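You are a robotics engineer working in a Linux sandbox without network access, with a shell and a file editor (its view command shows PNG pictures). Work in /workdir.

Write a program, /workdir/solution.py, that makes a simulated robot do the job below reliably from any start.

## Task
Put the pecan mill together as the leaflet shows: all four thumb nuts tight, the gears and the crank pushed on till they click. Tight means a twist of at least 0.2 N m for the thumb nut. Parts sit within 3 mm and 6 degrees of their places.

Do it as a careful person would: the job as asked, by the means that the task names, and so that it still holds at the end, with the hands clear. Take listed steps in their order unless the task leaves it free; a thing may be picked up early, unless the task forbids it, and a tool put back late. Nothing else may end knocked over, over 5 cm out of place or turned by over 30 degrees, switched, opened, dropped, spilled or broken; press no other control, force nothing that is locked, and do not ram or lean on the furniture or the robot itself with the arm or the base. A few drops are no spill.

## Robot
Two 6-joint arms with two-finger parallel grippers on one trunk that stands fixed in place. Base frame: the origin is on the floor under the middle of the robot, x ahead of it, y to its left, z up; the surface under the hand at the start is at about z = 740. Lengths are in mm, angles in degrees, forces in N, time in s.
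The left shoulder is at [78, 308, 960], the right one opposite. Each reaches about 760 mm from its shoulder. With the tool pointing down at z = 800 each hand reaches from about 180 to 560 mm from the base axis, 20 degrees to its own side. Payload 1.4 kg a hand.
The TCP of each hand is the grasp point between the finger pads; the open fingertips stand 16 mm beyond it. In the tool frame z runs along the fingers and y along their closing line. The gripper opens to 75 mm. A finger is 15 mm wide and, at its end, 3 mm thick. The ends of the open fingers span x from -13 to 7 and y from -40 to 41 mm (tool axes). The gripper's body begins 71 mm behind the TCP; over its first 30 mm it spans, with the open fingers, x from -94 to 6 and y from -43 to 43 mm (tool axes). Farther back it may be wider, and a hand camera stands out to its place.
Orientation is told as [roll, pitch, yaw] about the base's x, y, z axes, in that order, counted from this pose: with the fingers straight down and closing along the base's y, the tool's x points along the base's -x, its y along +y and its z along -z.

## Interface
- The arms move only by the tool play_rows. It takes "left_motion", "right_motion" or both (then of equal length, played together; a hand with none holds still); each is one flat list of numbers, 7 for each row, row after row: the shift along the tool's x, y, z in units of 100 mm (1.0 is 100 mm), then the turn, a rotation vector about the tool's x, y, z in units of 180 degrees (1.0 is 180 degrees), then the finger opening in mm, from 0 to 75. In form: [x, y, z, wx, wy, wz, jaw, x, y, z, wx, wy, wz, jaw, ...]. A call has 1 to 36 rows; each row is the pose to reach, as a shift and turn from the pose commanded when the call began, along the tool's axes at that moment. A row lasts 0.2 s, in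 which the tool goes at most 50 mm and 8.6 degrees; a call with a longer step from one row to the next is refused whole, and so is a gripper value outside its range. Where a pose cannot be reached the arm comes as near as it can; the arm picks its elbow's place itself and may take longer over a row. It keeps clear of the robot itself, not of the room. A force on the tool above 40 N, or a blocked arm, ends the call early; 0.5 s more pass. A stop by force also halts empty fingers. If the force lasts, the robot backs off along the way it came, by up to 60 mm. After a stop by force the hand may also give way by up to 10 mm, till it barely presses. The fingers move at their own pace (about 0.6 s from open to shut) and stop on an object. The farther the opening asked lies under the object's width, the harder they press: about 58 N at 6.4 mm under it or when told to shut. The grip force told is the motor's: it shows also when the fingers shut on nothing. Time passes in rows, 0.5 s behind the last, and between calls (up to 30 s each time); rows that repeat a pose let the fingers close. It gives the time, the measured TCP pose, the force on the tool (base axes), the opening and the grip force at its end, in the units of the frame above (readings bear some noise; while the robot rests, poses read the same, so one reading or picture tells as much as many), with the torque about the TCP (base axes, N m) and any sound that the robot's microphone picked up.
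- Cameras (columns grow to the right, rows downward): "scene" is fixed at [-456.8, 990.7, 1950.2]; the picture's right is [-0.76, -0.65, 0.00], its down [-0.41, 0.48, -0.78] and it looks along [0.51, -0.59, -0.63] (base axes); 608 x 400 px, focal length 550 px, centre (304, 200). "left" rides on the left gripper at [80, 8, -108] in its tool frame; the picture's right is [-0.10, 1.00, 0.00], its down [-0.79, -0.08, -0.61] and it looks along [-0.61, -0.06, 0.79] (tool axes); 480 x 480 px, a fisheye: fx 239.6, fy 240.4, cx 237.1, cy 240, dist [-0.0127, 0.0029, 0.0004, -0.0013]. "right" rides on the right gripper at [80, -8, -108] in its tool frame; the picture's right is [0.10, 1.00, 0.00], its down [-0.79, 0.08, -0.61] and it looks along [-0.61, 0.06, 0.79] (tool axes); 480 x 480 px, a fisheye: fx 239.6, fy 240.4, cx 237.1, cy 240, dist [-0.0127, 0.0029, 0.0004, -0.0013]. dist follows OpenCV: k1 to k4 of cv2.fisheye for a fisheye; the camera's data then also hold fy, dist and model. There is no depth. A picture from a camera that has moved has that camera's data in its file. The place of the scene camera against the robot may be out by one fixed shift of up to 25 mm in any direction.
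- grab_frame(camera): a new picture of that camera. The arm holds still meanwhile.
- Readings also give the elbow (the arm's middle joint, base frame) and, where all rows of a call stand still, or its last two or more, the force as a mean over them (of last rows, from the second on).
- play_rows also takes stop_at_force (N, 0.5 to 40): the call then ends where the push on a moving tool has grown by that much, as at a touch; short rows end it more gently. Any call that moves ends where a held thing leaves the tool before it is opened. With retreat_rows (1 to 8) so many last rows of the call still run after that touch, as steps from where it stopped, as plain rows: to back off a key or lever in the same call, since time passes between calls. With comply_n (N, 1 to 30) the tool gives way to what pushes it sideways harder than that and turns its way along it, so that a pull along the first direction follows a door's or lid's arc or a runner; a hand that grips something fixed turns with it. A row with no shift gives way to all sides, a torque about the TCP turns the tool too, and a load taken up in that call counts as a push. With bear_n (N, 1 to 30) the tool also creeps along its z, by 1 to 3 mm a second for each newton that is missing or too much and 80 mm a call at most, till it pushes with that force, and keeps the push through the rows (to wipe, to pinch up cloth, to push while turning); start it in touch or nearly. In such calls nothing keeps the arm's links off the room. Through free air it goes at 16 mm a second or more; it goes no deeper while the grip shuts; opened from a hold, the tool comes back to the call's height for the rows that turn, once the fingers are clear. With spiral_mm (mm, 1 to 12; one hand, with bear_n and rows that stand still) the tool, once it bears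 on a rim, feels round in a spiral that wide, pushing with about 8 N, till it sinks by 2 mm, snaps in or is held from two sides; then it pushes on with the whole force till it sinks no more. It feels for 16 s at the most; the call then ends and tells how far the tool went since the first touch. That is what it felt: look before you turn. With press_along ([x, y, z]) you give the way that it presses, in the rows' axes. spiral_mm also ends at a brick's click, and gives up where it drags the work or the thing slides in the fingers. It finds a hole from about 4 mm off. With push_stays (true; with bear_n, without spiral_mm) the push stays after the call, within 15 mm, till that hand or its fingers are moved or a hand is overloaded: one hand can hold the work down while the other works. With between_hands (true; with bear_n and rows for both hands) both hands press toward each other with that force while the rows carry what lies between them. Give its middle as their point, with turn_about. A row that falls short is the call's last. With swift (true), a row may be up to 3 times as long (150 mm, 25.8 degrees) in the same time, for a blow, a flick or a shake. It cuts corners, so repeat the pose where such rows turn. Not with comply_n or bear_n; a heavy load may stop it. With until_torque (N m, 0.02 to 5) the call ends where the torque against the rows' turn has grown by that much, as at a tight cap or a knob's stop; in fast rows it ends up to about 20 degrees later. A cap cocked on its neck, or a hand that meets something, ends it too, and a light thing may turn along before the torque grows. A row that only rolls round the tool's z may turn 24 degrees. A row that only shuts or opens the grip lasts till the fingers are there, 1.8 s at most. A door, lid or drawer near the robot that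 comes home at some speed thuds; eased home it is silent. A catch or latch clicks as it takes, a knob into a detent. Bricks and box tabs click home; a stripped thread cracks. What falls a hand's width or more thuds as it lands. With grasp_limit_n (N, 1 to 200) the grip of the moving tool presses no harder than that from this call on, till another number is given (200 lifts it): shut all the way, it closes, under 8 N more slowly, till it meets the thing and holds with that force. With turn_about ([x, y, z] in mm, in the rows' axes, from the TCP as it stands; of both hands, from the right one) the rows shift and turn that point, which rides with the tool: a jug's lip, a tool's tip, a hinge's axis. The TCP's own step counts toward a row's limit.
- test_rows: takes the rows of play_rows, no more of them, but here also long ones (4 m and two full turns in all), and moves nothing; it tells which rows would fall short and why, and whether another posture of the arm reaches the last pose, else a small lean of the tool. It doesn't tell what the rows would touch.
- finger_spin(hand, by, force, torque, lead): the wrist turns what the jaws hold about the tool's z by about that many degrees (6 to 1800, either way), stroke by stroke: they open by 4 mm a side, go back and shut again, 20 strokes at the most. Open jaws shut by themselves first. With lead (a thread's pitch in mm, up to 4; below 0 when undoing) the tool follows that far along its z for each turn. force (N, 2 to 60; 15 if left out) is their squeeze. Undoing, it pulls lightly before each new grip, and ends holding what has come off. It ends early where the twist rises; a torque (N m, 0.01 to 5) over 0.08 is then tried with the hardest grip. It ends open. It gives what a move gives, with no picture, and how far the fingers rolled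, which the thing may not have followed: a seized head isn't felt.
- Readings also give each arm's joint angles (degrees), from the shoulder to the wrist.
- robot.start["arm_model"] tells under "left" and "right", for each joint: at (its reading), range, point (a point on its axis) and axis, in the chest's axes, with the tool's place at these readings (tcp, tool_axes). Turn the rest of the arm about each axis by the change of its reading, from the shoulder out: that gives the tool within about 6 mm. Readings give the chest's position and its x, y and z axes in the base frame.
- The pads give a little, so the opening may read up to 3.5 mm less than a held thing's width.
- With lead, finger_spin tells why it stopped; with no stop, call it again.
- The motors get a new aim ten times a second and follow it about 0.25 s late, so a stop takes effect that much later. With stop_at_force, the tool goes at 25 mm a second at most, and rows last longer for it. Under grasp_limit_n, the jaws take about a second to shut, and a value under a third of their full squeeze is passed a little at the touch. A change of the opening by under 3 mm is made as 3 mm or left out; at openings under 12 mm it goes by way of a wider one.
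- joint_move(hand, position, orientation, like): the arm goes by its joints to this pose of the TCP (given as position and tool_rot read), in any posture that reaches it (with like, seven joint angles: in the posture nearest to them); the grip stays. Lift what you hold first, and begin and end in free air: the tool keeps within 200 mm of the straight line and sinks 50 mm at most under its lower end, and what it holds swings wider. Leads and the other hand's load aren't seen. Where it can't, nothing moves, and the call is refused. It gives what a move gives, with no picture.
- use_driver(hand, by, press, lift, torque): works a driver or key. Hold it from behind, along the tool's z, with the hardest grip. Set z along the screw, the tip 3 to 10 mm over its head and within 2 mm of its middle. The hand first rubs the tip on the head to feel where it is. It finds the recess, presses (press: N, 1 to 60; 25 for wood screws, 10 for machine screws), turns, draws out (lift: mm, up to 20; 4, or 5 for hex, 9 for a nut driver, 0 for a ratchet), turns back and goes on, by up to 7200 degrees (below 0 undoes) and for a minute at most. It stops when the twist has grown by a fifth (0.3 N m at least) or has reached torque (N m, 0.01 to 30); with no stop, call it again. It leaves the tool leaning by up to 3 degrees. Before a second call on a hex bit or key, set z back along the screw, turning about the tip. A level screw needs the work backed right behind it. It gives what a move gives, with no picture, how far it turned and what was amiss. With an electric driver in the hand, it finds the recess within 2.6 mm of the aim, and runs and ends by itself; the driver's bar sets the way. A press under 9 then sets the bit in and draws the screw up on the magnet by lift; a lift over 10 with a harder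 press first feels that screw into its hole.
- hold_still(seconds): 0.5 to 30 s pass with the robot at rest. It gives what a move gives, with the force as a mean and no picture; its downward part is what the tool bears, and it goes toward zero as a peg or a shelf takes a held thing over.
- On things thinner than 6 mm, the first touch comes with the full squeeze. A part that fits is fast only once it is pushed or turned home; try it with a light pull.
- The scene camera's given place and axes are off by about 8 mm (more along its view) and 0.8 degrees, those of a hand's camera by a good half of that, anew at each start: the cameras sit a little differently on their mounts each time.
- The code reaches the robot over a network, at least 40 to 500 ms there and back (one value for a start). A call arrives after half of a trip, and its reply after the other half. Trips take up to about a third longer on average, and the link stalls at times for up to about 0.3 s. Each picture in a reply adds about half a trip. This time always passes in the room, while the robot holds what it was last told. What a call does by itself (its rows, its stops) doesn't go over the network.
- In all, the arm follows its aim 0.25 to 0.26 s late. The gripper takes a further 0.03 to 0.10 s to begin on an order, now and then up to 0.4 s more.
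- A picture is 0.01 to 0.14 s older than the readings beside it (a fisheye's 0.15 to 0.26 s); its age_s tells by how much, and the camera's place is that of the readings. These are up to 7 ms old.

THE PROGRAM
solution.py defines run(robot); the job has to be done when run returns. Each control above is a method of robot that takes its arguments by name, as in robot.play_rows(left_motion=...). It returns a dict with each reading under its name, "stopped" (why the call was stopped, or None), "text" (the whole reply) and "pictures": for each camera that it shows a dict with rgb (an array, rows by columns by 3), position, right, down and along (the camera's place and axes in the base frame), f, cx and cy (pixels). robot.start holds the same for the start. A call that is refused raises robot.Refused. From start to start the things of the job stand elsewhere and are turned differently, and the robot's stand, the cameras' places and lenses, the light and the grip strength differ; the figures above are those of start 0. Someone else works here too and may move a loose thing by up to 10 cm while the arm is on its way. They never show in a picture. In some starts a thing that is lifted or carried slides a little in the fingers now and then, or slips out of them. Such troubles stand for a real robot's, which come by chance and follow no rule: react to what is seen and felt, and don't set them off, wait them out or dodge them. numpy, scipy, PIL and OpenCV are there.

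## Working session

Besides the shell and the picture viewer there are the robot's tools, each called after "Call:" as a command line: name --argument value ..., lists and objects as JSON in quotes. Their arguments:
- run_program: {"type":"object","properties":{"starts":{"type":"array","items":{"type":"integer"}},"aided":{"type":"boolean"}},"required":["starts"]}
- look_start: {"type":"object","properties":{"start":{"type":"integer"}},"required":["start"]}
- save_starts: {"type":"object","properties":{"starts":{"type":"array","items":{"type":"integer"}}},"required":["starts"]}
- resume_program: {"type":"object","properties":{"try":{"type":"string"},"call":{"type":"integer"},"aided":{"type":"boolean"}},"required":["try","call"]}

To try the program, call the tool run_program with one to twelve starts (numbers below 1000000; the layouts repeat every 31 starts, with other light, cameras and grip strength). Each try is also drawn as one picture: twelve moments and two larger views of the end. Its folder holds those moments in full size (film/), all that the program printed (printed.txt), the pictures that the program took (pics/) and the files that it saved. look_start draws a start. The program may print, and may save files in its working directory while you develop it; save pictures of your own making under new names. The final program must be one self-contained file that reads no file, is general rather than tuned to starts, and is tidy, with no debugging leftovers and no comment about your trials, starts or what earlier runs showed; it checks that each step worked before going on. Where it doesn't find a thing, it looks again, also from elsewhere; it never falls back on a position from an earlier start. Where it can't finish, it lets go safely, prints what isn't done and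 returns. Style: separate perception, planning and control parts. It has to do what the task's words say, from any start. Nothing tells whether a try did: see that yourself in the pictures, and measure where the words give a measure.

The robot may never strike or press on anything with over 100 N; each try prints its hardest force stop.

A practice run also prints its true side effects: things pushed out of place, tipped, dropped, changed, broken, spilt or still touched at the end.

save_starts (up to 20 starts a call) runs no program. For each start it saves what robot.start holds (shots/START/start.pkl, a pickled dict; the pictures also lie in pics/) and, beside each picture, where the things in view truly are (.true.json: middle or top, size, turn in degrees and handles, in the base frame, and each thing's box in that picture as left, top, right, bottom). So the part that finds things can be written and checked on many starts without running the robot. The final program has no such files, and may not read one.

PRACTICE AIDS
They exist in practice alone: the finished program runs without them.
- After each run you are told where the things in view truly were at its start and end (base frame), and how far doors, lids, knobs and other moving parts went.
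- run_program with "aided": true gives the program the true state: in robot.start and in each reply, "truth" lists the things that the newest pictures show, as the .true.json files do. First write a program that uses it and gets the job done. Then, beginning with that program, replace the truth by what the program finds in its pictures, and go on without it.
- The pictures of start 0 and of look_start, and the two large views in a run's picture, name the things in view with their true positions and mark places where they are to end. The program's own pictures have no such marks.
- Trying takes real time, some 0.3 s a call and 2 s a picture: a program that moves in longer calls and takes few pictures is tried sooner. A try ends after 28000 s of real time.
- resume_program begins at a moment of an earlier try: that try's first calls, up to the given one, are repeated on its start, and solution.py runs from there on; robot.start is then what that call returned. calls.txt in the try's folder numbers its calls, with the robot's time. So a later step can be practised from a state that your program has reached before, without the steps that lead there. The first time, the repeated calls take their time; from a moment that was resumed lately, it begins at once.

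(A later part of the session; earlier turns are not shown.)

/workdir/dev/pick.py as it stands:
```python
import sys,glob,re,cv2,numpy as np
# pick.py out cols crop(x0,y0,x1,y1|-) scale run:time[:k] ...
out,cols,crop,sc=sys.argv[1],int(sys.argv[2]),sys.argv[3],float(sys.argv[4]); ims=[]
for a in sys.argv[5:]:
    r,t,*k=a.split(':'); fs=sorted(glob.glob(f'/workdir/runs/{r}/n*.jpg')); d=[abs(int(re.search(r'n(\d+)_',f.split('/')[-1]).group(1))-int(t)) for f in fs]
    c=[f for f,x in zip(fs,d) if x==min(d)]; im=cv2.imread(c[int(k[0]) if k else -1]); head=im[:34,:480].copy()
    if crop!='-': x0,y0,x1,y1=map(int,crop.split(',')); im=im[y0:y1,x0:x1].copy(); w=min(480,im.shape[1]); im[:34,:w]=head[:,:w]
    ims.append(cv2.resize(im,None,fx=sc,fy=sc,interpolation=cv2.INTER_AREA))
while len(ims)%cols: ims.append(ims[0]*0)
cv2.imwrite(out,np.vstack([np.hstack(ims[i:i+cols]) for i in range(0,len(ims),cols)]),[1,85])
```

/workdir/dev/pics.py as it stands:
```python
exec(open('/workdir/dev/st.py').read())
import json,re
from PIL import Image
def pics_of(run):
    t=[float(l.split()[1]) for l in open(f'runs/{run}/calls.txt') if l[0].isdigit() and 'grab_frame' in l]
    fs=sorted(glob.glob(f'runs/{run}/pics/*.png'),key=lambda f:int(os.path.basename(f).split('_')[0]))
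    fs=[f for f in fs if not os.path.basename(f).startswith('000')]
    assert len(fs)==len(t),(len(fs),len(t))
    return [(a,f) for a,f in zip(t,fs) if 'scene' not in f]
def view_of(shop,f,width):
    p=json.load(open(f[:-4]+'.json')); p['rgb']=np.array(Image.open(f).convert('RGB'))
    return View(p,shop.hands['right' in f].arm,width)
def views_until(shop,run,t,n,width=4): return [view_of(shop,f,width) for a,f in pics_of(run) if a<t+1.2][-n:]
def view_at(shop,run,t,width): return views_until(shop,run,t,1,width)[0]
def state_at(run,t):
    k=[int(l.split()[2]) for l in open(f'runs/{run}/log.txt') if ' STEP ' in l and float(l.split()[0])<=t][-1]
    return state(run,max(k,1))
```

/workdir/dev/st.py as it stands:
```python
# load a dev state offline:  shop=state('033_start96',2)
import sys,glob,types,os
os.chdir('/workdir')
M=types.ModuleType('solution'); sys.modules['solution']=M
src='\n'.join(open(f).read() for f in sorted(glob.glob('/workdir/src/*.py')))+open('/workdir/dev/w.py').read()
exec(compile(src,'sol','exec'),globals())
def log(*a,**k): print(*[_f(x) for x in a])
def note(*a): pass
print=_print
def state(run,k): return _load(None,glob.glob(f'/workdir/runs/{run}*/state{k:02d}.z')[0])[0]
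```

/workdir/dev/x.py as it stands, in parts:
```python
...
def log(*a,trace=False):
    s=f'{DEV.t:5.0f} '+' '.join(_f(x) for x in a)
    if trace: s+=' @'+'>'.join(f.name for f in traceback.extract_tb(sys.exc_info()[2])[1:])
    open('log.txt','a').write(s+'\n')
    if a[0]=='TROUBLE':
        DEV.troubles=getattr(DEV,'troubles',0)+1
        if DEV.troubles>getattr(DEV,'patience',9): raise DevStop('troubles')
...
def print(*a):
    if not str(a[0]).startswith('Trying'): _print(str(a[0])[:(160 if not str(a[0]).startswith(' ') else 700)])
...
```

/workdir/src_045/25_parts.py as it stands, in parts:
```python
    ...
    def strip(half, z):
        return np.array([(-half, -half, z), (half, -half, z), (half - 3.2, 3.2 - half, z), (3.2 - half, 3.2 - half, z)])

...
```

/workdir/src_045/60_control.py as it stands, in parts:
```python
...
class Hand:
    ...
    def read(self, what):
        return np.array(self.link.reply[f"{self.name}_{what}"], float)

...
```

```bash
cd /workdir && cat src/30_vision.py; for n in 167 168 169 170 171 172 173 174 176 177 178; do echo == $n; grep -a -A40 "STEP 23" runs/045_start$n/log.txt | grep -a "held\|confirm\|aside\|mouth" | cut -c1-140; done
```

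```text
# ---------------------------------------------------------------- perception: pictures and edge fitting

def camera_pose(picture):
    axes = np.column_stack([picture[k] for k in ("right", "down", "along")])
    return pose(picture["position"], Rotation.from_matrix(axes).as_matrix())


def pixel_grid(columns, rows):
    return np.dstack(np.meshgrid(np.arange(columns), np.arange(rows)))


class View:
    """One picture of a hand's fisheye. Points are given in the camera's axes: right, down, along."""

    def __init__(self, picture, arm, width):
        self.rgb = cv2.GaussianBlur(np.asarray(picture["rgb"], np.uint8), (0, 0), 0.7)
        self.focal = np.array([picture["f"], picture["fy"]])
        self.centre = np.array([picture["cx"], picture["cy"]])
        self.dist = picture["dist"]
        self.size = np.array(self.rgb.shape[1::-1])
        self.arm, self.joints = arm, solve(arm.side, camera_pose(picture) @ inv(arm.told_mount))
        self.fingers = hand_shape(round(width))

    @property
    def camera(self):
        return self.arm.tool(self.joints) @ self.arm.mount

    @property
    def hand(self):
        """The hand as a screen: a shape, its place in the camera's axes, and a margin."""
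        return self.fingers, inv(self.arm.mount), 1.5

    @cached_property
    def open_sight(self):
        """The pixels that lie within the lens's circle and are not taken by the hand."""
        mask = cv2.dilate(silhouette(self, *self.hand[:2]), np.ones((7, 7))) == 0
        pixels = pixel_grid(*self.size)
        return mask & self.covers(pixels) & (self.rays(pixels) @ self.arm.mount[2, :3] > 0.2)

    def on_plane(self, pixels, z=TABLE):
        """Where the rays of pixels meet a level plane; far away for rays that do not."""
        camera = self.camera
        rays = self.rays(pixels) @ camera[:3, :3].T
        return camera[:3, 3] + rays * ((z - camera[2, 3]) / np.minimum(rays[..., 2:], -0.02))

    @cached_property
    def _tint(self):
        red, green, blue = np.moveaxis(np.log(np.float32(self.rgb) + 8), 2, 0)
        tint = np.dstack([(red + green + blue) / 3, red - green, blue - green])
        coarse, spots = tint[::4, ::4], self.on_plane(pixel_grid(*self.size)[::4, ::4])
        bench = self.open_sight[::4, ::4] & (abs(spots[..., 0] - 550) < 400) & (abs(spots[..., 1]) < 900)
        like = bench & (abs(coarse[..., 1] - 0.27) < 0.22) & (coarse[..., 2] < -0.12)
        wood = np.median(coarse[like | (like.sum() < 50)], axis=0)
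        for blur in (14, 7):
            weight = np.float32(bench * np.exp(-0.5 * np.sum(((coarse - wood) / (0.35, 0.05, 0.08)) ** 2, axis=2)))[..., None]
            wood = cv2.GaussianBlur(coarse * weight, (0, 0), blur) + 0.02 * wood
            wood /= cv2.GaussianBlur(weight, (0, 0), blur)[..., None] + 0.02
        return np.int8(np.clip(60 * (tint - cv2.resize(wood, tuple(self.size))), -127, 127))

    def tint(self, window):
        """How much lighter, redder and bluer than the bench's wood around it each pixel is (logarithms)."""
        return self._tint[window] / np.float32(60)

    def _stretch(self, angle):
        return np.polyval(list(self.dist[::-1]) + [1], angle * angle)

    def project(self, points):
        off = np.hypot(points[..., 0], points[..., 1]) + 1e-9
        angle = np.minimum(np.arctan2(off, points[..., 2]), 1.5)
        return self.centre + self.focal * points[..., :2] * (angle * self._stretch(angle) / off)[..., None]

    def rays(self, pixels):
        flat = (np.asarray(pixels, float) - self.centre) / self.focal
        off = np.linalg.norm(flat, axis=-1, keepdims=True) + 1e-9
        angle = off
        for _ in range(4):
            angle = off / self._stretch(angle)
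        return np.concatenate([flat / off * np.sin(angle), np.cos(angle)], axis=-1)

    def covers(self, pixels, border=4):
        inside = np.all((pixels > border) & (pixels < self.size - 1 - border), axis=-1)
        return inside & (np.linalg.norm((pixels - self.centre) / self.focal, axis=-1) < 1.05)

    def sample(self, pixels, image=None):
        pixels = np.asarray(pixels, np.float32)
        grid = pixels.reshape(pixels.shape[0], -1, 2)
        image = self.rgb if image is None else image
        values = cv2.remap(image, grid[..., 0], grid[..., 1], cv2.INTER_LINEAR, borderMode=cv2.BORDER_REPLICATE)
        return np.float32(values).reshape(pixels.shape[:-1] + image.shape[2:])


def visible_edges(view, shape, place, screens=()):
    """The edge points of a shape at a place (camera axes) that neither it nor the screens hide."""
    eye = inv(place)[:3, 3]
    points, tangents = shape.outline(eye)
    keep = view.covers(view.project(apply(place, points)))
    keep &= abs(np.sum(unit(points - eye) * tangents, axis=1)) < 0.97
    keep[keep] = ~shape.hides(points[keep], eye)
    for screen, at, margin in screens:
        there = inv(at)
        keep[keep] = ~screen.hides(apply(there @ place, points[keep]), there[:3, 3], margin)
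    return points[keep], tangents[keep]


def edge_geometry(view, place, points, tangents):
    """Pixels of edge points, the edges' normals there, and how a step of the shape moves them along these."""
    seen = apply(place, points)
    pixels = view.project(seen)
    rates = np.stack([(view.project(seen + 0.01 * place[:3, k]) - pixels) / 0.01 for k in range(3)], axis=-1)
    along = unit(np.einsum("nij,nj->ni", rates, tangents))
    normals = np.c_[-along[:, 1], along[:, 0]]
    pull = np.einsum("ni,nij->nj", normals, rates)
    return pixels, normals, np.c_[pull, np.radians(1) * np.cross(points, pull)]


def edge_strength(view, pixels, normals, reach):
    """Colour contrast across each edge point at half-pixel offsets along its normal."""
    offsets = np.arange(-2 * reach - 2, 2 * reach + 3) / 2
    along = np.c_[normals[:, 1], -normals[:, 0]]
    lines = pixels[:, None] + normals[:, None] * offsets[None, :, None]
    colours = sum(view.sample(lines + k * along[:, None]) for k in (-1.5, 0, 1.5)) / 3
    change = np.linalg.norm(colours[:, 4:] - colours[:, :-4], axis=-1)
    level = np.linalg.norm(colours.mean(axis=1), axis=-1, keepdims=True)
    return offsets[2:-2], change / (0.5 * level + 40)


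def find_edges(view, pixels, normals, reach):
    """For each edge point the offsets of the three strongest picture edges near it, and their weights."""
    offsets, strength = edge_strength(view, pixels, normals, reach)
    before, middle, after = strength[:, :-2], strength[:, 1:-1], strength[:, 2:]
    peaks = np.where((middle > before) & (middle >= after), middle, 0.0)
    best = np.argsort(-peaks, axis=1)[:, :3]
    rows = np.arange(len(pixels))[:, None]
    fine = 0.25 * (before - after) / np.minimum(before - 2 * middle + after, -1e-6)
    weight = np.clip((peaks[rows, best] - 0.04) / 0.16, 0, None)
    return offsets[1:-1][best] + np.clip(fine[rows, best], -0.25, 0.25), np.minimum(weight, weight ** 0.3)


Fit = namedtuple("Fit", "place score count info")


def fit_shape(view, shape, guess, doubt, screens=(), reaches=(10, 6, 3, 2), start=None):
    """Moves a shape from a guessed place (camera axes; doubt: its covariance) onto the picture's edges."""
    place = guess if start is None else start
    prior = np.linalg.inv(doubt)
    for reach in reaches:
        points, tangents = visible_edges(view, shape, place, screens)
        if len(points) < 8:
            return Fit(guess, 0.0, 0, np.zeros((6, 6)))
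        pixels, normals, rates = edge_geometry(view, place, points, tangents)
        offsets, weights = find_edges(view, pixels, normals, reach)
        drift, step = pose_step(inv(guess) @ place), np.zeros(6)
        trust = min(1.0, 40 / len(points))
        for width in np.geomspace(0.6 * reach, max(0.5, 0.2 * reach), 6):
            misses = offsets - (rates @ step)[:, None]
            votes = weights * np.exp(-0.5 * (misses / width) ** 2)
            votes /= votes.sum(axis=1, keepdims=True) + 0.2
            scale = trust / (0.6 * width) ** 2
            info = scale * rates.T @ (rates * votes.sum(axis=1)[:, None])
            step += np.linalg.solve(info + prior, scale * rates.T @ (votes * misses).sum(axis=1) - prior @ (drift + step))
        place = place @ step_pose(step)
    misses = offsets - (rates @ step)[:, None]
    score = np.mean(np.max(np.minimum(weights, 1) * np.exp(-0.5 * (misses / 0.8) ** 2), axis=1))
    return Fit(place, score, len(points), info)


def silhouette(view, shape, place, pieces=None):
    """The part of the picture that a shape, or some pieces of it, cover."""
    mask = np.zeros(tuple(view.size[::-1]), np.uint8)
    for piece in shape.pieces if pieces is None else pieces:
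        if len(piece.corners):
            points = apply(place, np.vstack([piece.corners, piece.edges.mean(axis=1)]))
            if points[:, 2].min() > 5:
                cv2.fillConvexPoly(mask, cv2.convexHull(np.round(8 * view.project(points)).astype(np.int32)), 1, shift=3)
    return mask


def swing(view, place, shape, by):
    """The place that a shape has if the camera is turned till it shows so many pixels farther."""
    ray = unit(apply(place, shape.centre))
    aim = view.rays(view.project(ray) + by)
    return pose(rotation=Rotation.from_rotvec(np.cross(ray, aim)).as_matrix()) @ place


def slide_onto(view, shape, place, evidence, reach):
    """Slides a shape across the picture to where it covers the most evidence (1 for it, -1 against it)."""
    mask = silhouette(view, shape, place)
    x, y, w, h = cv2.boundingRect(mask)
    if not w:
        return place, 0.0
    window = cv2.getRectSubPix(evidence, (w + 2 * reach, h + 2 * reach), (x + (w - 1) / 2, y + (h - 1) / 2))
    _, best, _, at = cv2.minMaxLoc(cv2.matchTemplate(window, np.float32(mask[y:y + h, x:x + w]), cv2.TM_CCORR))
    return swing(view, place, shape, np.array(at) - reach), best


def contrast_maps(rgb):
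    """For eight directions, how surely each pixel lies on an edge across that direction."""
    level = 0.5 * np.linalg.norm(rgb, axis=2) + 40
    across, down = [cv2.Sobel(rgb, -1, *axis, scale=0.25) for axis in ((1, 0), (0, 1))]
    xx, xy, yy = [np.sum(a * b, axis=2) / level ** 2 for a, b in ((across, across), (across, down), (down, down))]
    along = [c * c * xx + 2 * c * s * xy + s * s * yy for c, s in circle(1, 0, 8, arc=(0, 180))[:-1, :2]]
    maps = np.sqrt(np.maximum(np.float32(along), 0))
    return [cv2.GaussianBlur(m, (0, 0), 1.0) for m in np.clip((maps - np.roll(maps, 4, axis=0) - 0.02) / 0.15, 0, 1)]


def likely_shifts(view, shape, place, screens, reach, count=3):
    """The places, slid across the picture by up to so many pixels, where a shape's edges meet the most contrast, and how much."""
    points, tangents = visible_edges(view, shape, place, screens)
    if len(points) < 8:
        return [(place, 0.0)]
    every = len(points) // 150 + 1
    pixels, normals, _ = edge_geometry(view, place, points[::every], tangents[::every])
    pixels = np.round(pixels).astype(int)
    low, span = pixels.min(axis=0), 2 * reach + 1
    maps = contrast_maps(view.sample(pixel_grid(*np.ptp(pixels, axis=0) + span) + low - reach))
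    turns = np.round(np.arctan2(normals[:, 1], normals[:, 0]) / np.pi * len(maps)).astype(int) % len(maps)
    sums = sum(maps[k][y:y + span, x:x + span] for k, (x, y) in zip(turns, pixels - low))
    peaks = np.argwhere(sums >= cv2.dilate(sums, np.ones((5, 5))))
    return [(swing(view, place, shape, (x - reach, y - reach)), sums[y, x] / len(pixels))
            for y, x in peaks[np.argsort(-sums[tuple(peaks.T)])[:count]]]


def search_shape(view, shape, guess, doubt, screens, reach):
    """Fits a shape that may show up to so many pixels away from where it is guessed."""
    def merit(fit):
        drift = pose_step(inv(guess) @ fit.place)
        return fit.score - 0.005 * min(drift @ np.linalg.solve(doubt, drift), 20)

    starts = [place for place, _ in likely_shifts(view, shape, guess, screens, reach, 1 + reach // 8)] + [guess] * (reach > 10)
    return max((fit_shape(view, shape, guess, doubt, screens, (4, 3, 2), start) for start in starts), key=merit)
== 167
 2885   held 0.64 SLID [5.2 -0.3 -22.8 -0.3 -16.8 -0.2] w 22.9
 2892   held 0.65  [1.1 -0.1 2.9 -0.1 1.2 -0.1] w 22.9
 2899   aside 0.55 0.77 0.7 [-2.1 0.6 19.4 -3.1 14.9 2.2]
 2913   held 0.66  [1.6 -0.1 2.1 -0.2 1.3 -0.2] w 22.9
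 2916   mouth [0.3 0.8 244.7] [TRUE [[19.2 0.6 252.0] 91 15 [964.0 1021.0]]]
 2933   confirm hopper lid 0.91 [-0.1 1.4 -0.8 -0.2 -1.1 -1.5] [TRUE [[15.7 -0.4 226.0] 90 7 [943.0 988.0]]]
== 168
 3631   held 0.53  [0.8 -0.1 -0.7 0.4 0.4 0.6] w 22.8
 3633   STOP right at [-8.9 26.2 109.5 11.6 59.9 -40.0] rows [-24.1 23.6 122.6 6.4 45.8 -56.9] [44.8 37.6 59.6 35.9 109.9 19.0] [stopped in 
 3634 TROUBLE the right arm stopped: stopped in row 6 (right hand): the held thing left the tool; the commanded pose is now the measured one
 3742   held 0.56  [-0.1 0.0 1.6 0.9 -0.3 0.3] w 22.8
 3749   held 0.69  [-0.2 -0.0 2.0 0.4 -0.1 0.1] w 22.6
 3755   held 0.68  [0.2 -0.1 0.9 -0.3 0.6 -0.5] w 22.6
 3758   mouth [0.6 0.0 243.5] [TRUE [[2.6 1.5 240.0] 1 1 [961.0 999.0]]]
 3769   confirm hopper lid 1.2 [0.3 -0.7 -0.0 -0.0 -0.6 0.2] [TRUE [[1.9 2.7 221.0] 1 0 [943.0 979.0]]]
== 169
 2848   held 0.53  [3.0 -0.1 -4.4 0.9 1.5 1.0] w 22.2
 2858   held 0.59  [1.2 -0.1 -2.1 -1.3 0.1 -0.9] w 22.2
 2867   held 0.62  [1.4 -0.3 -2.2 -1.3 0.1 -0.7] w 22.2
 2869   mouth [-0.0 -0.1 243.0] [TRUE [[0.0 2.3 240.0] -178 0 [962.0 998.0]]]
 2887   confirm hopper lid 1.17 [0.1 -0.6 -0.5 -0.0 0.1 0.3] [TRUE [[1.6 0.7 221.0] -179 0 [943.0 979.0]]]
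== 170
 4047   held 0.46  [-0.2 0.1 1.0 1.0 -0.1 0.2] w 22.8
 4055   held 0.61  [-1.1 0.3 1.9 1.3 -0.0 0.2] w 22.8
 4060   held 0.62  [-1.1 0.5 2.0 1.9 -0.2 0.5] w 22.8
 4063   mouth [-1.1 0.1 243.4] [TRUE [[-0.6 3.0 241.0] 178 1 [962.0 1000.0]]]
 4077   confirm hopper lid 1.07 [-0.2 -0.4 -0.7 0.4 0.5 -1.0] [TRUE [[-0.7 2.0 221.0] 178 0 [943.0 979.0]]]
== 171
 2925   held 0.44  [1.9 -0.2 -0.3 1.3 1.1 0.4] w 22.2
 2932   held 0.71  [1.9 -0.3 -0.8 -0.2 -0.2 0.1] w 22.2
 2936   held 0.66  [1.9 -0.2 -0.7 -0.3 -0.3 -0.0] w 22.2
 2939   mouth [0.4 0.0 243.8] [TRUE [[-2.3 2.0 241.0] 90 0 [963.0 1000.0]]]
 2951   confirm hopper lid 1.27 [-0.0 0.9 -0.8 -0.2 0.5 1.0] [TRUE [[-1.5 1.5 221.0] 90 0 [943.0 979.0]]]
== 172
 4740   STOP right at [-7.6 30.4 124.8 -24.9 86.5 -5.5] rows [-7.4 35.0 124.6 -30.0 86.9 -5.3] [-7.4 28.6 123.9 -23.0 86.9 -5.3] [stopped in
 4741 TROUBLE the right arm stopped: stopped in row 7 (right hand): the held thing left the tool; the commanded pose is now the measured one
 4954   held 0.6  [-1.1 0.5 1.4 -0.5 -0.6 -0.6] w 22.6
 4961   held 0.72  [-1.1 0.1 1.4 0.3 -0.7 -0.2] w 22.6
 4969   held 0.71  [-0.9 0.2 1.0 0.2 -0.7 -0.3] w 22.6
 4971   mouth [-0.1 -0.1 243.5] [TRUE [[1.9 -0.3 241.0] 179 1 [963.0 1000.0]]]
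 4982   confirm hopper lid 1.23 [0.5 0.6 -0.7 0.1 1.0 0.0] [TRUE [[0.9 -0.1 221.0] 179 0 [943.0 979.0]]]
== 173
 2558   held 0.6  [1.4 -0.3 -2.6 -0.2 0.8 -0.3] w 22.3
 2561   held 0.58  [1.3 -0.3 -2.3 0.4 0.8 -0.4] w 22.3
 2596   held 0.52  [-0.1 0.3 0.1 1.4 -0.1 0.2] w 22.3
 2603   held 0.62  [0.6 0.4 -1.1 -0.1 -0.4 -0.6] w 22.3
 2605   held 0.61  [0.7 0.6 -1.4 -0.2 -0.3 -0.9] w 22.3
 2607   mouth [-1.5 -0.0 242.8] [TRUE [[-0.8 -0.9 239.0] -180 1 [961.0 998.0]]]
 2618   confirm hopper lid 1.03 [0.0 0.5 -0.2 -1.2 -0.3 -1.1] [TRUE [[0.3 1.0 221.0] -180 0 [943.0 979.0]]]
== 174
 2670   held 0.64  [-0.8 0.7 2.1 0.7 0.4 0.7] w 22.6
 2673   held 0.63  [-1.2 0.5 2.5 0.2 0.6 0.6] w 22.6
 2706   held 0.51 SLID [6.8 -0.1 -26.3 -0.7 -15.9 -0.2] w 22.4
 2713   held 0.47  [1.5 0.2 -1.7 2.4 0.3 -1.0] w 22.4
 2720   aside 0.48 0.69 0.85 [-1.1 -1.6 20.0 4.0 13.8 0.8]
 2737   held 0.54  [1.5 1.1 1.2 -7.1 2.5 -2.2] w 22.4
 2740   mouth [-0.5 0.7 242.3] [TRUE [[-8.9 0.5 242.0] -88 1 [963.0 1001.0]]]
 2750   confirm hopper lid 1.12 [0.3 -0.4 2.1 -0.7 5.6 -0.7] [TRUE [[-2.8 0.6 225.0] -89 5 [943.0 987.0]]]
== 176
 2427   held 0.62  [2.2 0.1 -1.9 0.3 -0.7 0.2] w 22.2
 2435   held 0.72  [1.6 0.0 -0.5 0.0 -1.4 0.4] w 22.2
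 2437   held 0.74  [1.4 -0.0 -0.2 0.1 -1.4 0.5] w 22.2
 2439   mouth [0.0 0.5 242.3] [TRUE [[-1.0 3.0 239.0] -91 0 [961.0 997.0]]]
 2450   confirm hopper lid 1.14 [-0.1 1.0 -1.2 -0.1 0.5 -0.0] [TRUE [[0.0 3.0 221.0] -91 0 [943.0 979.0]]]
== 177
 3199   held 0.53 SLID [2.0 0.7 -18.6 0.3 -16.9 0.1] w 22.4
 3205   held 0.49  [-2.6 -0.0 4.8 0.3 -2.9 1.5] w 22.4
 3212   aside 0.49 0.65 0.85 [7.1 -0.8 12.1 1.2 15.8 -4.1]
 3229   held 0.65  [1.3 -0.2 1.1 -2.9 3.8 2.6] w 22.4
 3231   mouth [-0.8 -0.9 243.9] [TRUE [[-2.1 2.0 241.0] -90 0 [963.0 1000.0]]]
 3242   confirm hopper lid 1.26 [0.0 -0.4 -0.5 0.0 0.3 0.8] [TRUE [[0.9 2.0 221.0] -90 0 [943.0 979.0]]]
== 178
 3339   held 0.54  [2.2 -0.3 -3.4 0.6 1.5 -0.0] w 22.2
 3346   held 0.54  [1.4 -0.4 -2.8 -0.2 -0.1 -0.3] w 22.2
 3352   held 0.53  [1.3 -0.5 -2.7 -0.9 0.1 -0.6] w 22.2
 3354   mouth [0.4 0.4 243.7] [TRUE [[1.3 0.3 240.0] 90 0 [962.0 999.0]]]
 3364   confirm hopper lid 1.19 [-0.1 0.1 -1.3 0.5 1.1 -0.4] [TRUE [[0.6 1.0 221.0] 90 0 [943.0 979.0]]]
```

```bash
cd /workdir && cat > /tmp/a.py <<'EOF'
exec(open('/workdir/dev/pics.py').read())
ims=[]
for run,ts in (('045_start167',(2879,2885,2899,2933)),('045_start174',(2701,2706,2720,2750)),('045_start177',(3193,3199,3212,3242))):
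    P=pics_of(run); row=[]
    for t in ts:
        f=[f for a,f in P if a<t+1.2][-1]; row.append(cv2.imread(f))
    ims.append(np.hstack(row))
cv2.imwrite('v/a.jpg',cv2.resize(np.vstack(ims),None,fx=.85,fy=.85,interpolation=cv2.INTER_AREA),[1,88])
EOF
python3 /tmp/a.py; python3 dev/pick.py v/b.jpg 3 - 0.7 045_start167:2885 045_start167:2899 045_start167:2933 045_start174:2706 045_start174:2720 045_start174:2750; grep -ah "SLID" runs/04[0-5]_*/log.txt | wc -l
```

```text
94
```

View /workdir/v/b.jpg

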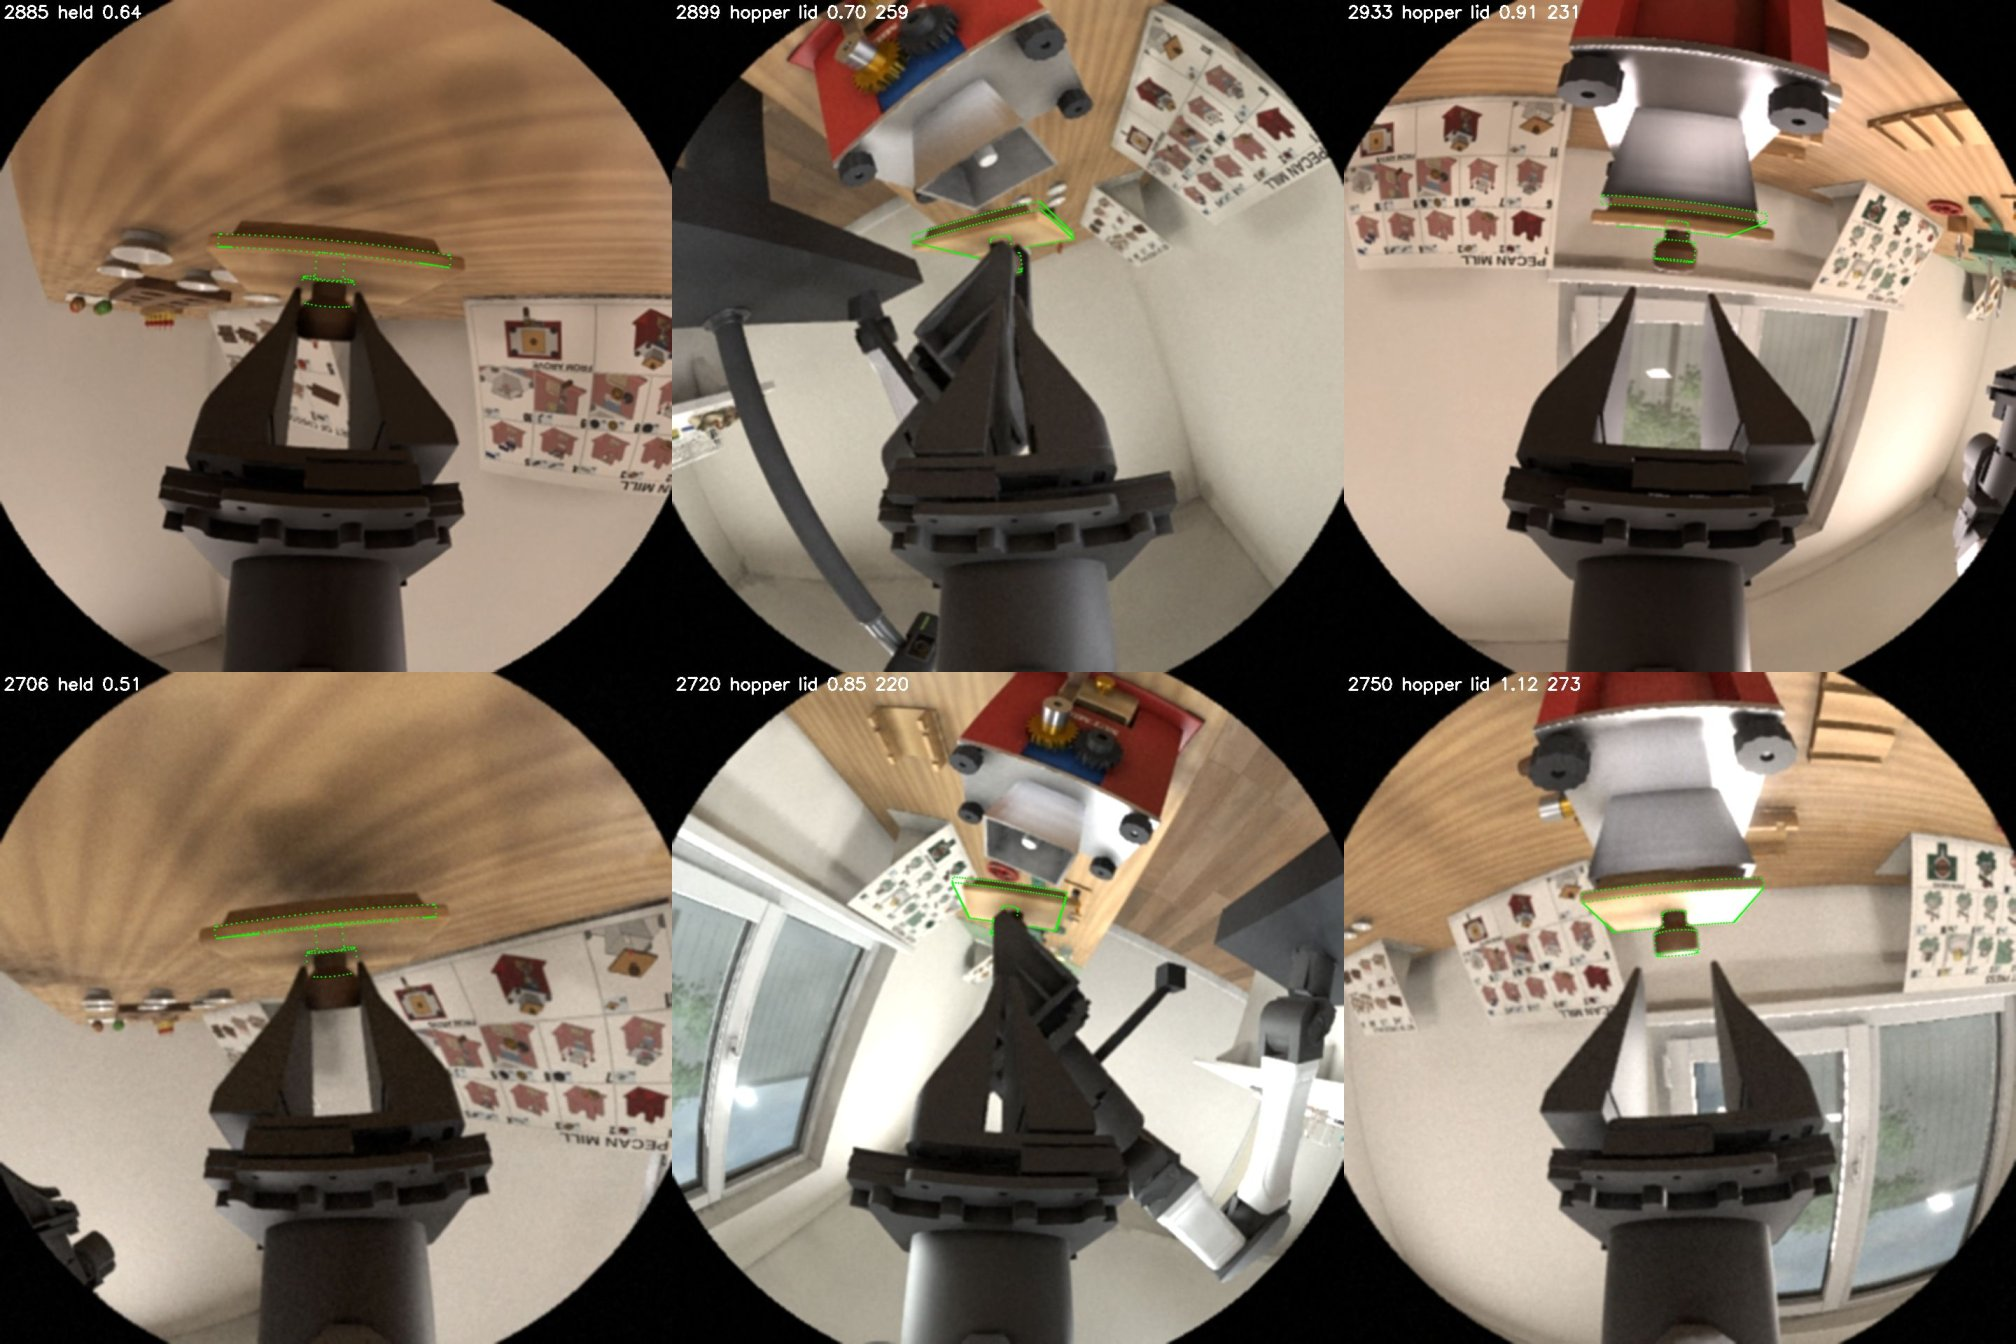

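```bash
cd /workdir && python3 - <<'EOF'
import glob,re
for f in sorted(glob.glob('runs/04[1-5]_*/log.txt')):
    L=open(f,errors='ignore').read().split('\n'); kind=''; prev=''
    for i,l in enumerate(L):
        m=re.match(r'\s*\d+ take (\w+ ?[a-z]*)',l)
        if m: kind=m.group(1)
        if 'SLID' in l:
            nxt=[x for x in L[i+1:i+30] if 'aside' in x or 'TROUBLE' in x and 'slid' not in x or 'mouth' in x][:1]
            print(f[5:17],kind[:12].ljust(12),'first' if 'shut' in L[i-1] else 'later',l.strip().replace('held ','').replace('SLID ',''),'|',nxt[0].strip()[5:62] if nxt else '')
EOF
sed -n 1,75p src/43_finder.py; grep -n "def grounded" -A16 src/*.py
```

```text
041_start131 blue bearing later 2604   0.85 [-3.7 0.0 6.8 0.8 -7.0 -0.9] w 9.0 | TROUBLE the left arm stopped: stopped in row 3 (left hand
041_start131 blue bearing later 3172   0.76 [-3.6 0.1 9.3 0.0 1.1 -0.5] w 9.0 |   aside 0.48 0.71 1.35 [2.4 -0.3 -6.6 -1.3 5.0 0.0]
041_start134 silver rolle later 728   0.52 [3.1 -0.2 -9.4 3.6 2.0 0.7] w 65.4 |  aside 0.48 0.73 0.85 [-7.5 0.2 1.2 -0.2 -5.7 -1.3]
041_start134 silver rolle later 747   0.5 [7.9 -0.5 -1.9 -1.2 5.0 0.3] w 65.4 |  aside 0.48 0.72 1.22 [-7.3 0.7 6.8 -3.5 9.2 -2.2]
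041_start135 black roller later 1834   0.65 [-3.3 -0.0 -5.8 -0.3 -1.6 0.3] w 65.5 |   aside 0.55 0.71 0.9 [-6.7 -0.2 3.7 -0.1 10.8 0.9]
041_start136 white bearin first 1142   0.82 [-7.4 -0.4 -6.9 0.0 -5.4 0.2] w 9.0 |   aside 0.34 0.68 1.15 [0.8 -0.0 -0.5 1.4 -0.7 -0.7]
041_start136 thumb nut    later 2383   0.57 [-0.9 0.0 -0.9 -0.1 -7.0 0.1] w 24.1 | TROUBLE the thumb nut sits askew in the right hand @put_i
041_start136 black gear   later 3469   0.46 [-2.2 0.1 -3.8 0.1 2.0 0.1] w 18.7 | TROUBLE the black gear sits askew in the left hand @put_i
041_start136 black gear   first 3589   0.48 [-2.0 -0.4 -4.4 -1.7 1.1 -0.6] w 18.7 | TROUBLE the black gear sits askew in the left hand @put_i
041_start136 brass gear   first 3931   0.47 [-2.7 -0.2 -4.1 -0.7 0.6 -0.4] w 19.8 | TROUBLE the brass gear sits askew in the left hand @put_i
041_start136 crank        first 4334   0.63 [-2.4 0.2 4.8 -0.5 -1.7 0.1] w 20.9 |   mouth [41.5 -120.8 132.8] [TRUE [[43.7 -119.2 130.0] -1
041_start137 white bearin first 827   0.46 [8.6 0.6 9.0 -4.2 -22.9 0.1] w 9.4 | ROUBLE the white bearing is not where it was @put_in>fetc
041_start137 thumb nut    later 2582   0.62 [10.9 0.6 8.2 -1.4 0.2 1.5] w 25.7 | TROUBLE the thumb nut sits askew in the right hand @put_i
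041_start137 black gear   first 3107   0.37 [2.3 0.1 0.6 1.6 0.4 -1.0] w 18.3 | TROUBLE the black gear sits askew in the right hand @put_
041_start138 black gear   first 215   0.44 [-2.7 -0.2 -4.2 0.1 0.4 -0.3] w 18.2 | ROUBLE the black gear sits askew in the right hand @stand
041_start138 black gear   first 330   0.44 [-4.0 -0.1 -5.1 -0.7 0.6 -0.9] w 18.5 | ROUBLE the black gear sits askew in the right hand @stand
041_start138 black gear   first 439   0.39 [-4.4 -0.3 -4.6 -0.4 0.6 -0.0] w 18.5 | ROUBLE the black gear sits askew in the right hand @stand
041_start138 black roller later 920   0.61 [2.8 0.1 -3.0 0.5 -10.5 -0.9] w 65.7 |  aside 0.42 0.64 1.51 [0.8 -0.1 -1.1 -2.2 0.1 -1.4]
041_start138 black gear   first 2484   0.44 [-4.2 -0.2 -4.2 0.3 -0.0 -0.3] w 18.5 |   aside 0.51 0.68 1.41 [0.6 -0.0 2.4 0.8 -1.6 0.5]
041_start139 catch box    first 1075   0.51 [8.5 0.4 -4.7 1.4 1.0 0.9] w 3.2 | TROUBLE the catch box lies a little elsewhere @put_in>fet
041_start140 hopper lid   first 806   0.44 [0.7 -0.0 0.4 0.5 0.5 0.1] w 22.2 |  mouth [-0.2 -119.0 30.1] [TRUE [[3.2 -119.9 31.0] -1 1 [
041_start141 thumb nut    later 2182   0.64 [2.1 0.6 1.1 -0.5 -2.2 -0.6] w 25.6 | TROUBLE the thumb nut sits askew in the left hand @put_in
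041_start141 black gear   first 3292   0.33 [-4.6 0.4 -4.6 -0.1 0.3 -0.1] w 18.6 | TROUBLE the black gear sits askew in the left hand @put_i
041_start141 black gear   first 3394   0.4 [-4.5 0.1 -4.9 -0.8 0.2 0.2] w 18.2 | TROUBLE the black gear sits askew in the left hand @put_i
041_start141 black gear   first 3727   0.45 [-5.1 -0.6 -6.7 -2.3 0.9 -1.4] w 18.2 |   mouth [-21.0 -92.3 114.0] [TRUE [[-18.5 -92.3 115.0] -1
041_start141 black gear   first 4007   0.36 [-3.9 -0.3 -5.7 -1.4 0.0 -0.9] w 18.2 |   mouth [-20.5 -90.8 114.3] [TRUE [[-16.5 -90.3 116.0] -1
041_start141 crank        first 4751   0.61 [-4.1 -1.2 5.1 -0.2 -0.5 1.4] w 4.2 | TROUBLE the crank lies a little elsewhere @put_in>fetch>t
041_start142 black gear   first 2478   0.38 [-3.1 0.0 -4.9 -0.0 0.4 -0.4] w 18.3 | TROUBLE the black gear sits askew in the right hand @put_
041_start142 black gear   first 2621   0.43 [-2.1 0.1 -4.3 0.7 0.7 1.0] w 18.3 | TROUBLE the black gear sits askew in the right hand @put_
041_start142 black gear   first 2766   0.39 [-4.3 0.0 -4.9 -0.2 1.0 -0.1] w 18.3 | TROUBLE the black gear sits askew in the right hand @put_
041_start142 black gear   first 2898   0.39 [-3.4 0.1 -4.8 0.5 1.0 0.5] w 18.3 |   aside 0.6 0.66 1.39 [-0.5 -0.4 2.3 1.5 -2.1 0.9]
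042_start139 black gear   first 553   0.43 [-2.7 -0.2 -2.4 0.1 1.0 0.1] w 18.6 | ROUBLE the black gear sits askew in the right hand @stand
043_start143 black gear   later 4073   0.44 [-1.1 -0.1 -3.4 0.2 -0.5 -0.1] w 19.1 | TROUBLE the black gear sits askew in the right hand @put_
043_start143 black gear   later 4222   0.36 [-2.1 -0.1 -3.9 0.6 1.3 -0.0] w 19.1 | TROUBLE the black gear sits askew in the right hand @put_
043_start144 black roller later 630   0.44 [3.1 0.5 0.0 0.1 -11.4 -0.0] w 35.1 | ROUBLE the fingers have missed the black roller @put_in>f
043_start144 black roller later 731   0.38 [-1.8 1.2 1.2 -1.1 -11.3 -1.2] w 35.1 |  aside 0.44 0.72 1.36 [-2.4 0.0 -0.8 -2.2 6.1 -1.5]
043_start144 silver rolle later 981   0.6 [-3.9 -0.1 -0.8 -0.9 -1.6 0.9] w 65.5 |  aside 0.53 0.75 1.09 [-0.3 -0.0 -2.4 -0.2 1.0 -1.5]
043_start147 crank        first 3314   0.5 [-1.7 0.1 -0.5 -0.3 6.9 -7.2] w 20.6 | TROUBLE the mill does not come to its place @recover>stan
043_start149 thumb nut    first 870   0.68 [-1.9 -0.2 -2.6 0.4 -4.4 -0.0] w 24.1 |  aside 0.54 0.74 0.86 [1.2 0.0 5.1 0.6 -1.1 -0.9]
043_start149 thumb nut    later 896   0.65 [-2.7 -1.0 -2.9 -0.8 0.9 2.2] w 24.1 | ROUBLE the thumb nut sits askew in the left hand @put_in>
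043_start149 thumb nut    first 1002   0.72 [-1.6 0.4 -2.2 -0.1 -5.6 -0.6] w 24.1 |   aside 0.54 0.72 0.81 [-1.0 0.1 2.4 0.5 -0.9 -0.7]
043_start150 thumb nut    first 2748   0.74 [-1.2 0.1 -2.7 0.1 -3.9 -0.3] w 24.4 |   aside 0.49 0.61 0.97 [-1.6 0.1 3.7 -0.0 -0.1 0.0]
043_start150 black gear   first 3578   0.53 [-2.4 0.5 -4.9 1.7 1.7 2.8] w 18.3 |   aside 0.49 0.66 1.27 [-3.5 -0.3 0.6 0.8 -0.6 0.5]
043_start151 blue bearing later 812   0.66 [-1.9 0.6 -1.2 0.2 -8.2 -1.9] w 8.9 |  aside 0.51 0.72 1.4 [0.8 -0.1 1.7 2.8 6.2 -1.0]
043_start151 thumb nut    later 2384   0.8 [-4.9 0.4 -3.2 -0.3 0.2 -0.0] w 24.4 | TROUBLE the thumb nut sits askew in the left hand @put_in
043_start151 hopper lid   first 3462   0.45 [3.0 0.6 -20.3 1.1 -16.7 0.6] w 22.4 |   aside 0.52 0.63 1.03 [3.3 0.2 9.0 -1.8 14.9 -1.0]
043_start154 thumb nut    later 1732   0.7 [-1.2 0.1 -1.8 0.2 -3.9 -0.4] w 25.8 | TROUBLE the thumb nut sits askew in the left hand @put_in
044_start155 thumb nut    first 2048   0.71 [0.1 0.8 -1.5 -1.1 -6.3 -0.2] w 24.8 |   mouth [-73.4 -43.7 186.0] [TRUE [[-74.6 -45.3 188.0] -1
044_start156 black roller first 240   0.54 [5.4 0.2 -2.7 1.1 0.7 0.9] w 35.3 | 
044_start156 thumb nut    first 2276   0.69 [-0.4 -0.6 -1.0 -0.8 -5.6 2.1] w 25.6 |   aside 0.53 0.77 0.82 [-1.9 -0.3 5.9 -0.1 -0.4 0.2]
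044_start157 white bearin later 720   0.56 [3.5 -0.3 8.8 -3.3 22.5 1.9] w 9.1 |  aside 0.44 0.73 1.11 [2.0 0.1 -3.0 1.2 2.7 -1.4]
044_start157 black roller later 1349   0.67 [3.6 0.1 1.3 2.8 -10.8 1.3] w 65.5 |   aside 0.49 0.67 1.54 [-1.8 -0.0 -0.6 -3.3 5.9 -1.0]
044_start157 black roller later 2002   0.66 [-0.1 0.0 1.2 0.3 1.0 1.5] w 65.4 |   aside 0.5 0.68 1.57 [2.8 -0.2 -1.7 -1.8 -6.6 -1.6]
044_start158 white bearin first 675   0.8 [6.6 0.3 -1.5 -0.6 0.4 0.4] w 9.2 |  aside 0.49 0.76 0.88 [-1.1 0.1 -0.7 1.6 0.1 -1.3]
044_start161 thumb nut    first 1713   0.61 [-2.5 -0.4 -2.6 -1.0 2.1 1.7] w 25.7 |   aside 0.45 0.7 0.95 [6.9 -0.9 7.1 0.0 0.2 0.0]
044_start161 thumb nut    later 1741   0.67 [-7.4 0.2 -6.2 0.3 -1.5 -0.6] w 25.7 | TROUBLE the thumb nut sits askew in the left hand @put_in
044_start162 catch box    first 433   0.52 [-3.4 -0.3 -1.9 0.6 9.9 0.4] w 3.2 |  mouth [-0.9 -118.8 29.1] [TRUE [[0.0 -119.0 31.0] 0 1 [7
044_start162 black gear   later 2712   0.38 [-2.0 -0.1 -2.1 -0.2 0.3 0.3] w 20.0 | TROUBLE the black gear sits askew in the right hand @put_
044_start163 hopper       later 1159   0.65 [0.8 -0.2 -1.4 0.0 -0.0 0.2] w 2.7 |   aside 0.63 0.71 1.49 [-0.2 -0.0 -0.5 -1.3 -2.0 -0.2]
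044_start163 brass gear   first 2761   0.51 [4.2 -0.3 0.4 -0.8 2.7 -0.3] w 19.9 |   aside 0.61 0.67 1.35 [-5.9 -0.2 -3.6 -0.3 -1.3 -0.2]
044_start163 brass gear   later 2799   0.45 [5.8 0.2 4.1 0.8 -0.4 0.9] w 19.9 | TROUBLE the brass gear sits askew in the left hand @put_i
044_start166 silver rolle later 818   0.58 [-2.2 -0.6 4.4 -1.7 2.3 -1.8] w 65.2 | ROUBLE the left arm stopped: stopped in row 1 (left hand)
045_start167 hopper lid   first 2885   0.64 [5.2 -0.3 -22.8 -0.3 -16.8 -0.2] w 22.9 |   aside 0.55 0.77 0.7 [-2.1 0.6 19.4 -3.1 14.9 2.2]
045_start168 black roller later 852   0.6 [-1.5 0.3 -6.2 1.1 -0.4 0.1] w 65.2 |  aside 0.47 0.68 1.38 [-2.8 0.0 -1.7 -1.9 5.5 -1.1]
045_start170 thumb nut    later 2177   0.67 [9.8 1.8 6.0 -3.2 1.4 0.3] w 23.6 | TROUBLE the thumb nut sits askew in the right hand @put_i
045_start171 white bearin later 647   0.66 [-3.3 -0.0 2.0 -0.5 9.9 -0.1] w 9.3 |  mouth [-0.5 -44.7 169.7] [TRUE [[-0.5 -42.9 170.0] 0 1 [
045_start173 silver rolle later 573   0.53 [1.0 -0.8 -9.2 1.8 11.6 1.2] w 65.6 |  aside 0.04 0.65 1.3 [-6.0 -0.1 5.4 -3.0 5.2 -0.6]
045_start174 hopper lid   first 2706   0.51 [6.8 -0.1 -26.3 -0.7 -15.9 -0.2] w 22.4 |   aside 0.48 0.69 0.85 [-1.1 -1.6 20.0 4.0 13.8 0.8]
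045_start175 catch box    later 490   0.44 [1.4 0.9 -2.8 -4.0 -25.8 0.5] w 16.0 | ROUBLE the fingers have missed the catch box @put_in>fetc
045_start175 catch box    first 601   0.44 [-1.1 2.2 -4.1 4.2 5.9 3.8] w 16.4 | ROUBLE the catch box is not where it was @put_in>fetch>re
045_start175 catch box    later 660   0.54 [5.2 -1.4 -1.8 0.4 -24.6 -2.8] w 16.4 | ROUBLE there is no room for the catch box @recover>put_ba
045_start177 catch box    first 183   0.67 [2.7 -0.3 2.4 0.2 2.5 0.3] w 3.2 | 
045_start177 thumb nut    first 1395   0.62 [3.4 -0.1 2.7 1.0 -2.6 -1.2] w 25.9 | TROUBLE the thumb nut sits askew in the left hand @put_in
045_start177 thumb nut    later 1406   0.68 [-5.5 -0.8 -4.5 -0.3 -3.2 1.9] w 25.6 | TROUBLE the thumb nut sits askew in the left hand @put_in
045_start177 finger guard first 2964   0.67 [1.4 -0.3 -13.9 0.2 -32.8 -0.1] w 13.1 | TROUBLE the fingers have missed the finger guard @put_in>
045_start177 finger guard later 3144   0.67 [0.3 -0.1 2.9 -1.0 -0.5 -1.8] w 12.5 |   aside 0.35 0.71 1.23 [1.0 0.1 -2.9 -0.5 0.1 0.5]
045_start177 hopper lid   first 3199   0.53 [2.0 0.7 -18.6 0.3 -16.9 0.1] w 22.4 |   aside 0.49 0.65 0.85 [7.1 -0.8 12.1 1.2 15.8 -4.1]
045_start178 catch box    later 243   0.5 [2.0 0.3 -8.3 -0.2 -14.8 -0.7] w 3.1 |  mouth [1.2 -117.1 29.5] [TRUE [[3.3 -114.3 31.0] 1 1 [74
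# ---------------------------------------------------------------- perception: finding parts

PAINTS = ("grey", "silver", "black", "white", "blue", "brass", "brown", "wooden")
LAYERS = np.array([4.0, 13.0, 22.0, 31.0, 42.0])
CELL = 4.0


def ramp(value, zero, one):
    return np.clip((value - zero) / (one - zero), 0, 1)


def paint_maps(view, window=np.s_[:, :]):
    """For each pixel and each of the paints, how well they agree: from 0 to 255."""
    light, red, blue = cv2.split(view.tint(window))
    rgb = np.float32(view.rgb[window]) + 8
    bluish = np.maximum(ramp(blue, 0.4, 0.55), ramp(rgb[..., 2] / rgb[..., 0], 1.1, 1.3) * ramp(red, -0.15, -0.25))
    grey = ramp(blue, 0.05, 0.15) * ramp(blue, 0.55, 0.42) * ramp(red, -0.01, -0.08)
    black = np.maximum(grey * ramp(light, 0.0, -0.35), ramp(light, -0.7, -1.1) * ramp(blue, -0.3, -0.1) * ramp(red, 0.25, 0.1))
    white = ramp(blue, 0.02, 0.11) * (1 - bluish) * ramp(red, 0.01, -0.05) * ramp(light, -0.7, -0.25)
    brown = ramp(red + 0.55 * blue, 0.02, 0.06) * ramp(light, -0.05, -0.2) * ramp(red, 0.35, 0.25) * ramp(blue, -0.2, -0.08)
    wooden = ramp(abs(light), 0.12, 0.35) * ramp(blue, 0.13, 0.06) * ramp(blue, -0.6, -0.4) * ramp(red, 0.4, 0.3)
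    return np.uint8(255 * np.dstack([grey, grey, black, white, bluish, ramp(blue, -0.3, -0.55), brown, wooden]))


def sight_lines(view, screens, rim=0):
    """The pixels that are taken neither by the hand nor by the screens (shapes with their places on the bench)."""
    mask, there = np.zeros_like(view.open_sight, np.uint8), inv(view.camera)
    for shape, place in screens:
        mask |= silhouette(view, shape, there @ place)
    return view.open_sight & (cv2.dilate(mask, np.ones((2 * rim + 1,) * 2)) == 0)


@lru_cache(maxsize=None)
def stencils(kind, rest):
    """For each turn of a lying part, weights on the cells round it: for its paints inside it, against them beside it."""
    place, period = (kind.rests + kind.tumbles)[rest]
    half = int(np.hypot(*apply(place, kind.shape.corners)[:, :2].T).max() / CELL) + 5
    grid = np.stack(np.meshgrid(*[CELL * np.arange(-half, half + 1)] * 2, LAYERS, indexing="ij"), axis=-1)
    coats = {paint: Shape([Piece(p.corners) for p in kind.shape.pieces if p.paint == paint])
             for paint in {p.paint for p in kind.shape.pieces} - {None}}
    found = {}
    for yaw in np.arange(0, max(period, 1), 15 if half < 22 else 10):
        points = apply(inv(spin(Z, yaw) @ place), grid.reshape(-1, 3))
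        depths = {paint: coat.depth(points).reshape(grid.shape[:-1]) for paint, coat in coats.items()}
        depths, found[yaw] = {paint: depth for paint, depth in depths.items() if depth.min() < 1}, []
        for paint, depth in depths.items():
            inside = ramp(depth, 1.5, -1.5)
            beside = (depth.min(axis=2, keepdims=True) > 7) & (depth < 15) & inside.any(axis=(0, 1))
            weights = (inside / inside.sum() - beside / beside.sum()) / len(depths)
            found[yaw] += [(PAINTS.index(paint), layer, np.float32(weights[..., layer]))
                           for layer in range(len(LAYERS)) if weights[..., layer].any()]
    return found


Guess = namedtuple("Guess", "score kind place usual")


class PaintVotes:
    """For cells above a stretch of the bench, the share of the pictures that show each paint there."""

    def __init__(self, views, screens, low=(100, -720), high=(900, 720)):
        self.grid = bench_grid(CELL, TABLE + LAYERS, low, high).astype(np.float32)
        votes, seen = np.zeros(self.grid.shape[:-1] + (len(PAINTS),), np.float32), np.float32(0.02)
        for view in views:
            points = apply(np.float32(inv(view.camera)), self.grid)
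            pixels = view.project(points)
            weight = view.sample(pixels, np.uint8(sight_lines(view, screens)))
            weight *= (250 / np.linalg.norm(points, axis=-1)) ** 4
            votes += weight[..., None] * view.sample(pixels, paint_maps(view))
            seen = seen + weight
        self.shares = np.ascontiguousarray((votes / (255 * seen[..., None])).transpose(3, 2, 0, 1))

    def guesses(self, kind, count, fallen):
        """The likeliest spots for a kind of part; for each the ways that it may lie there, the best first."""
        rests = kind.rests + kind.tumbles * fallen
src/48_bench.py:38:def grounded(kind, place):
src/48_bench.py-39-    """A measured place of a part, raised if it has the part sunk in the bench."""
src/48_bench.py-40-    return shift(z=max(0.0, TABLE - apply(place, kind.shape.corners)[:, 2].min())) @ place
src/48_bench.py-41-
src/48_bench.py-42-
src/48_bench.py-43-class Part:
src/48_bench.py-44-    def __init__(self, kind, place, tried=()):
src/48_bench.py-45-        self.kind, self.place = kind, grounded(kind, place)
src/48_bench.py-46-        self.tried = tried  # tool poses at which a part of its kind has not been taken well
src/48_bench.py-47-        self.put_back = 0  # how often it has been laid down again for want of a sure hold
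src/48_bench.py-48-
src/48_bench.py-49-    @property
src/48_bench.py-50-    def doubt(self):
src/48_bench.py-51-        return bench_doubt(self.place, 6, self.kind.lift, 4)
src/48_bench.py-52-
src/48_bench.py-53-    @property
src/48_bench.py-54-    def strikes(self):
```

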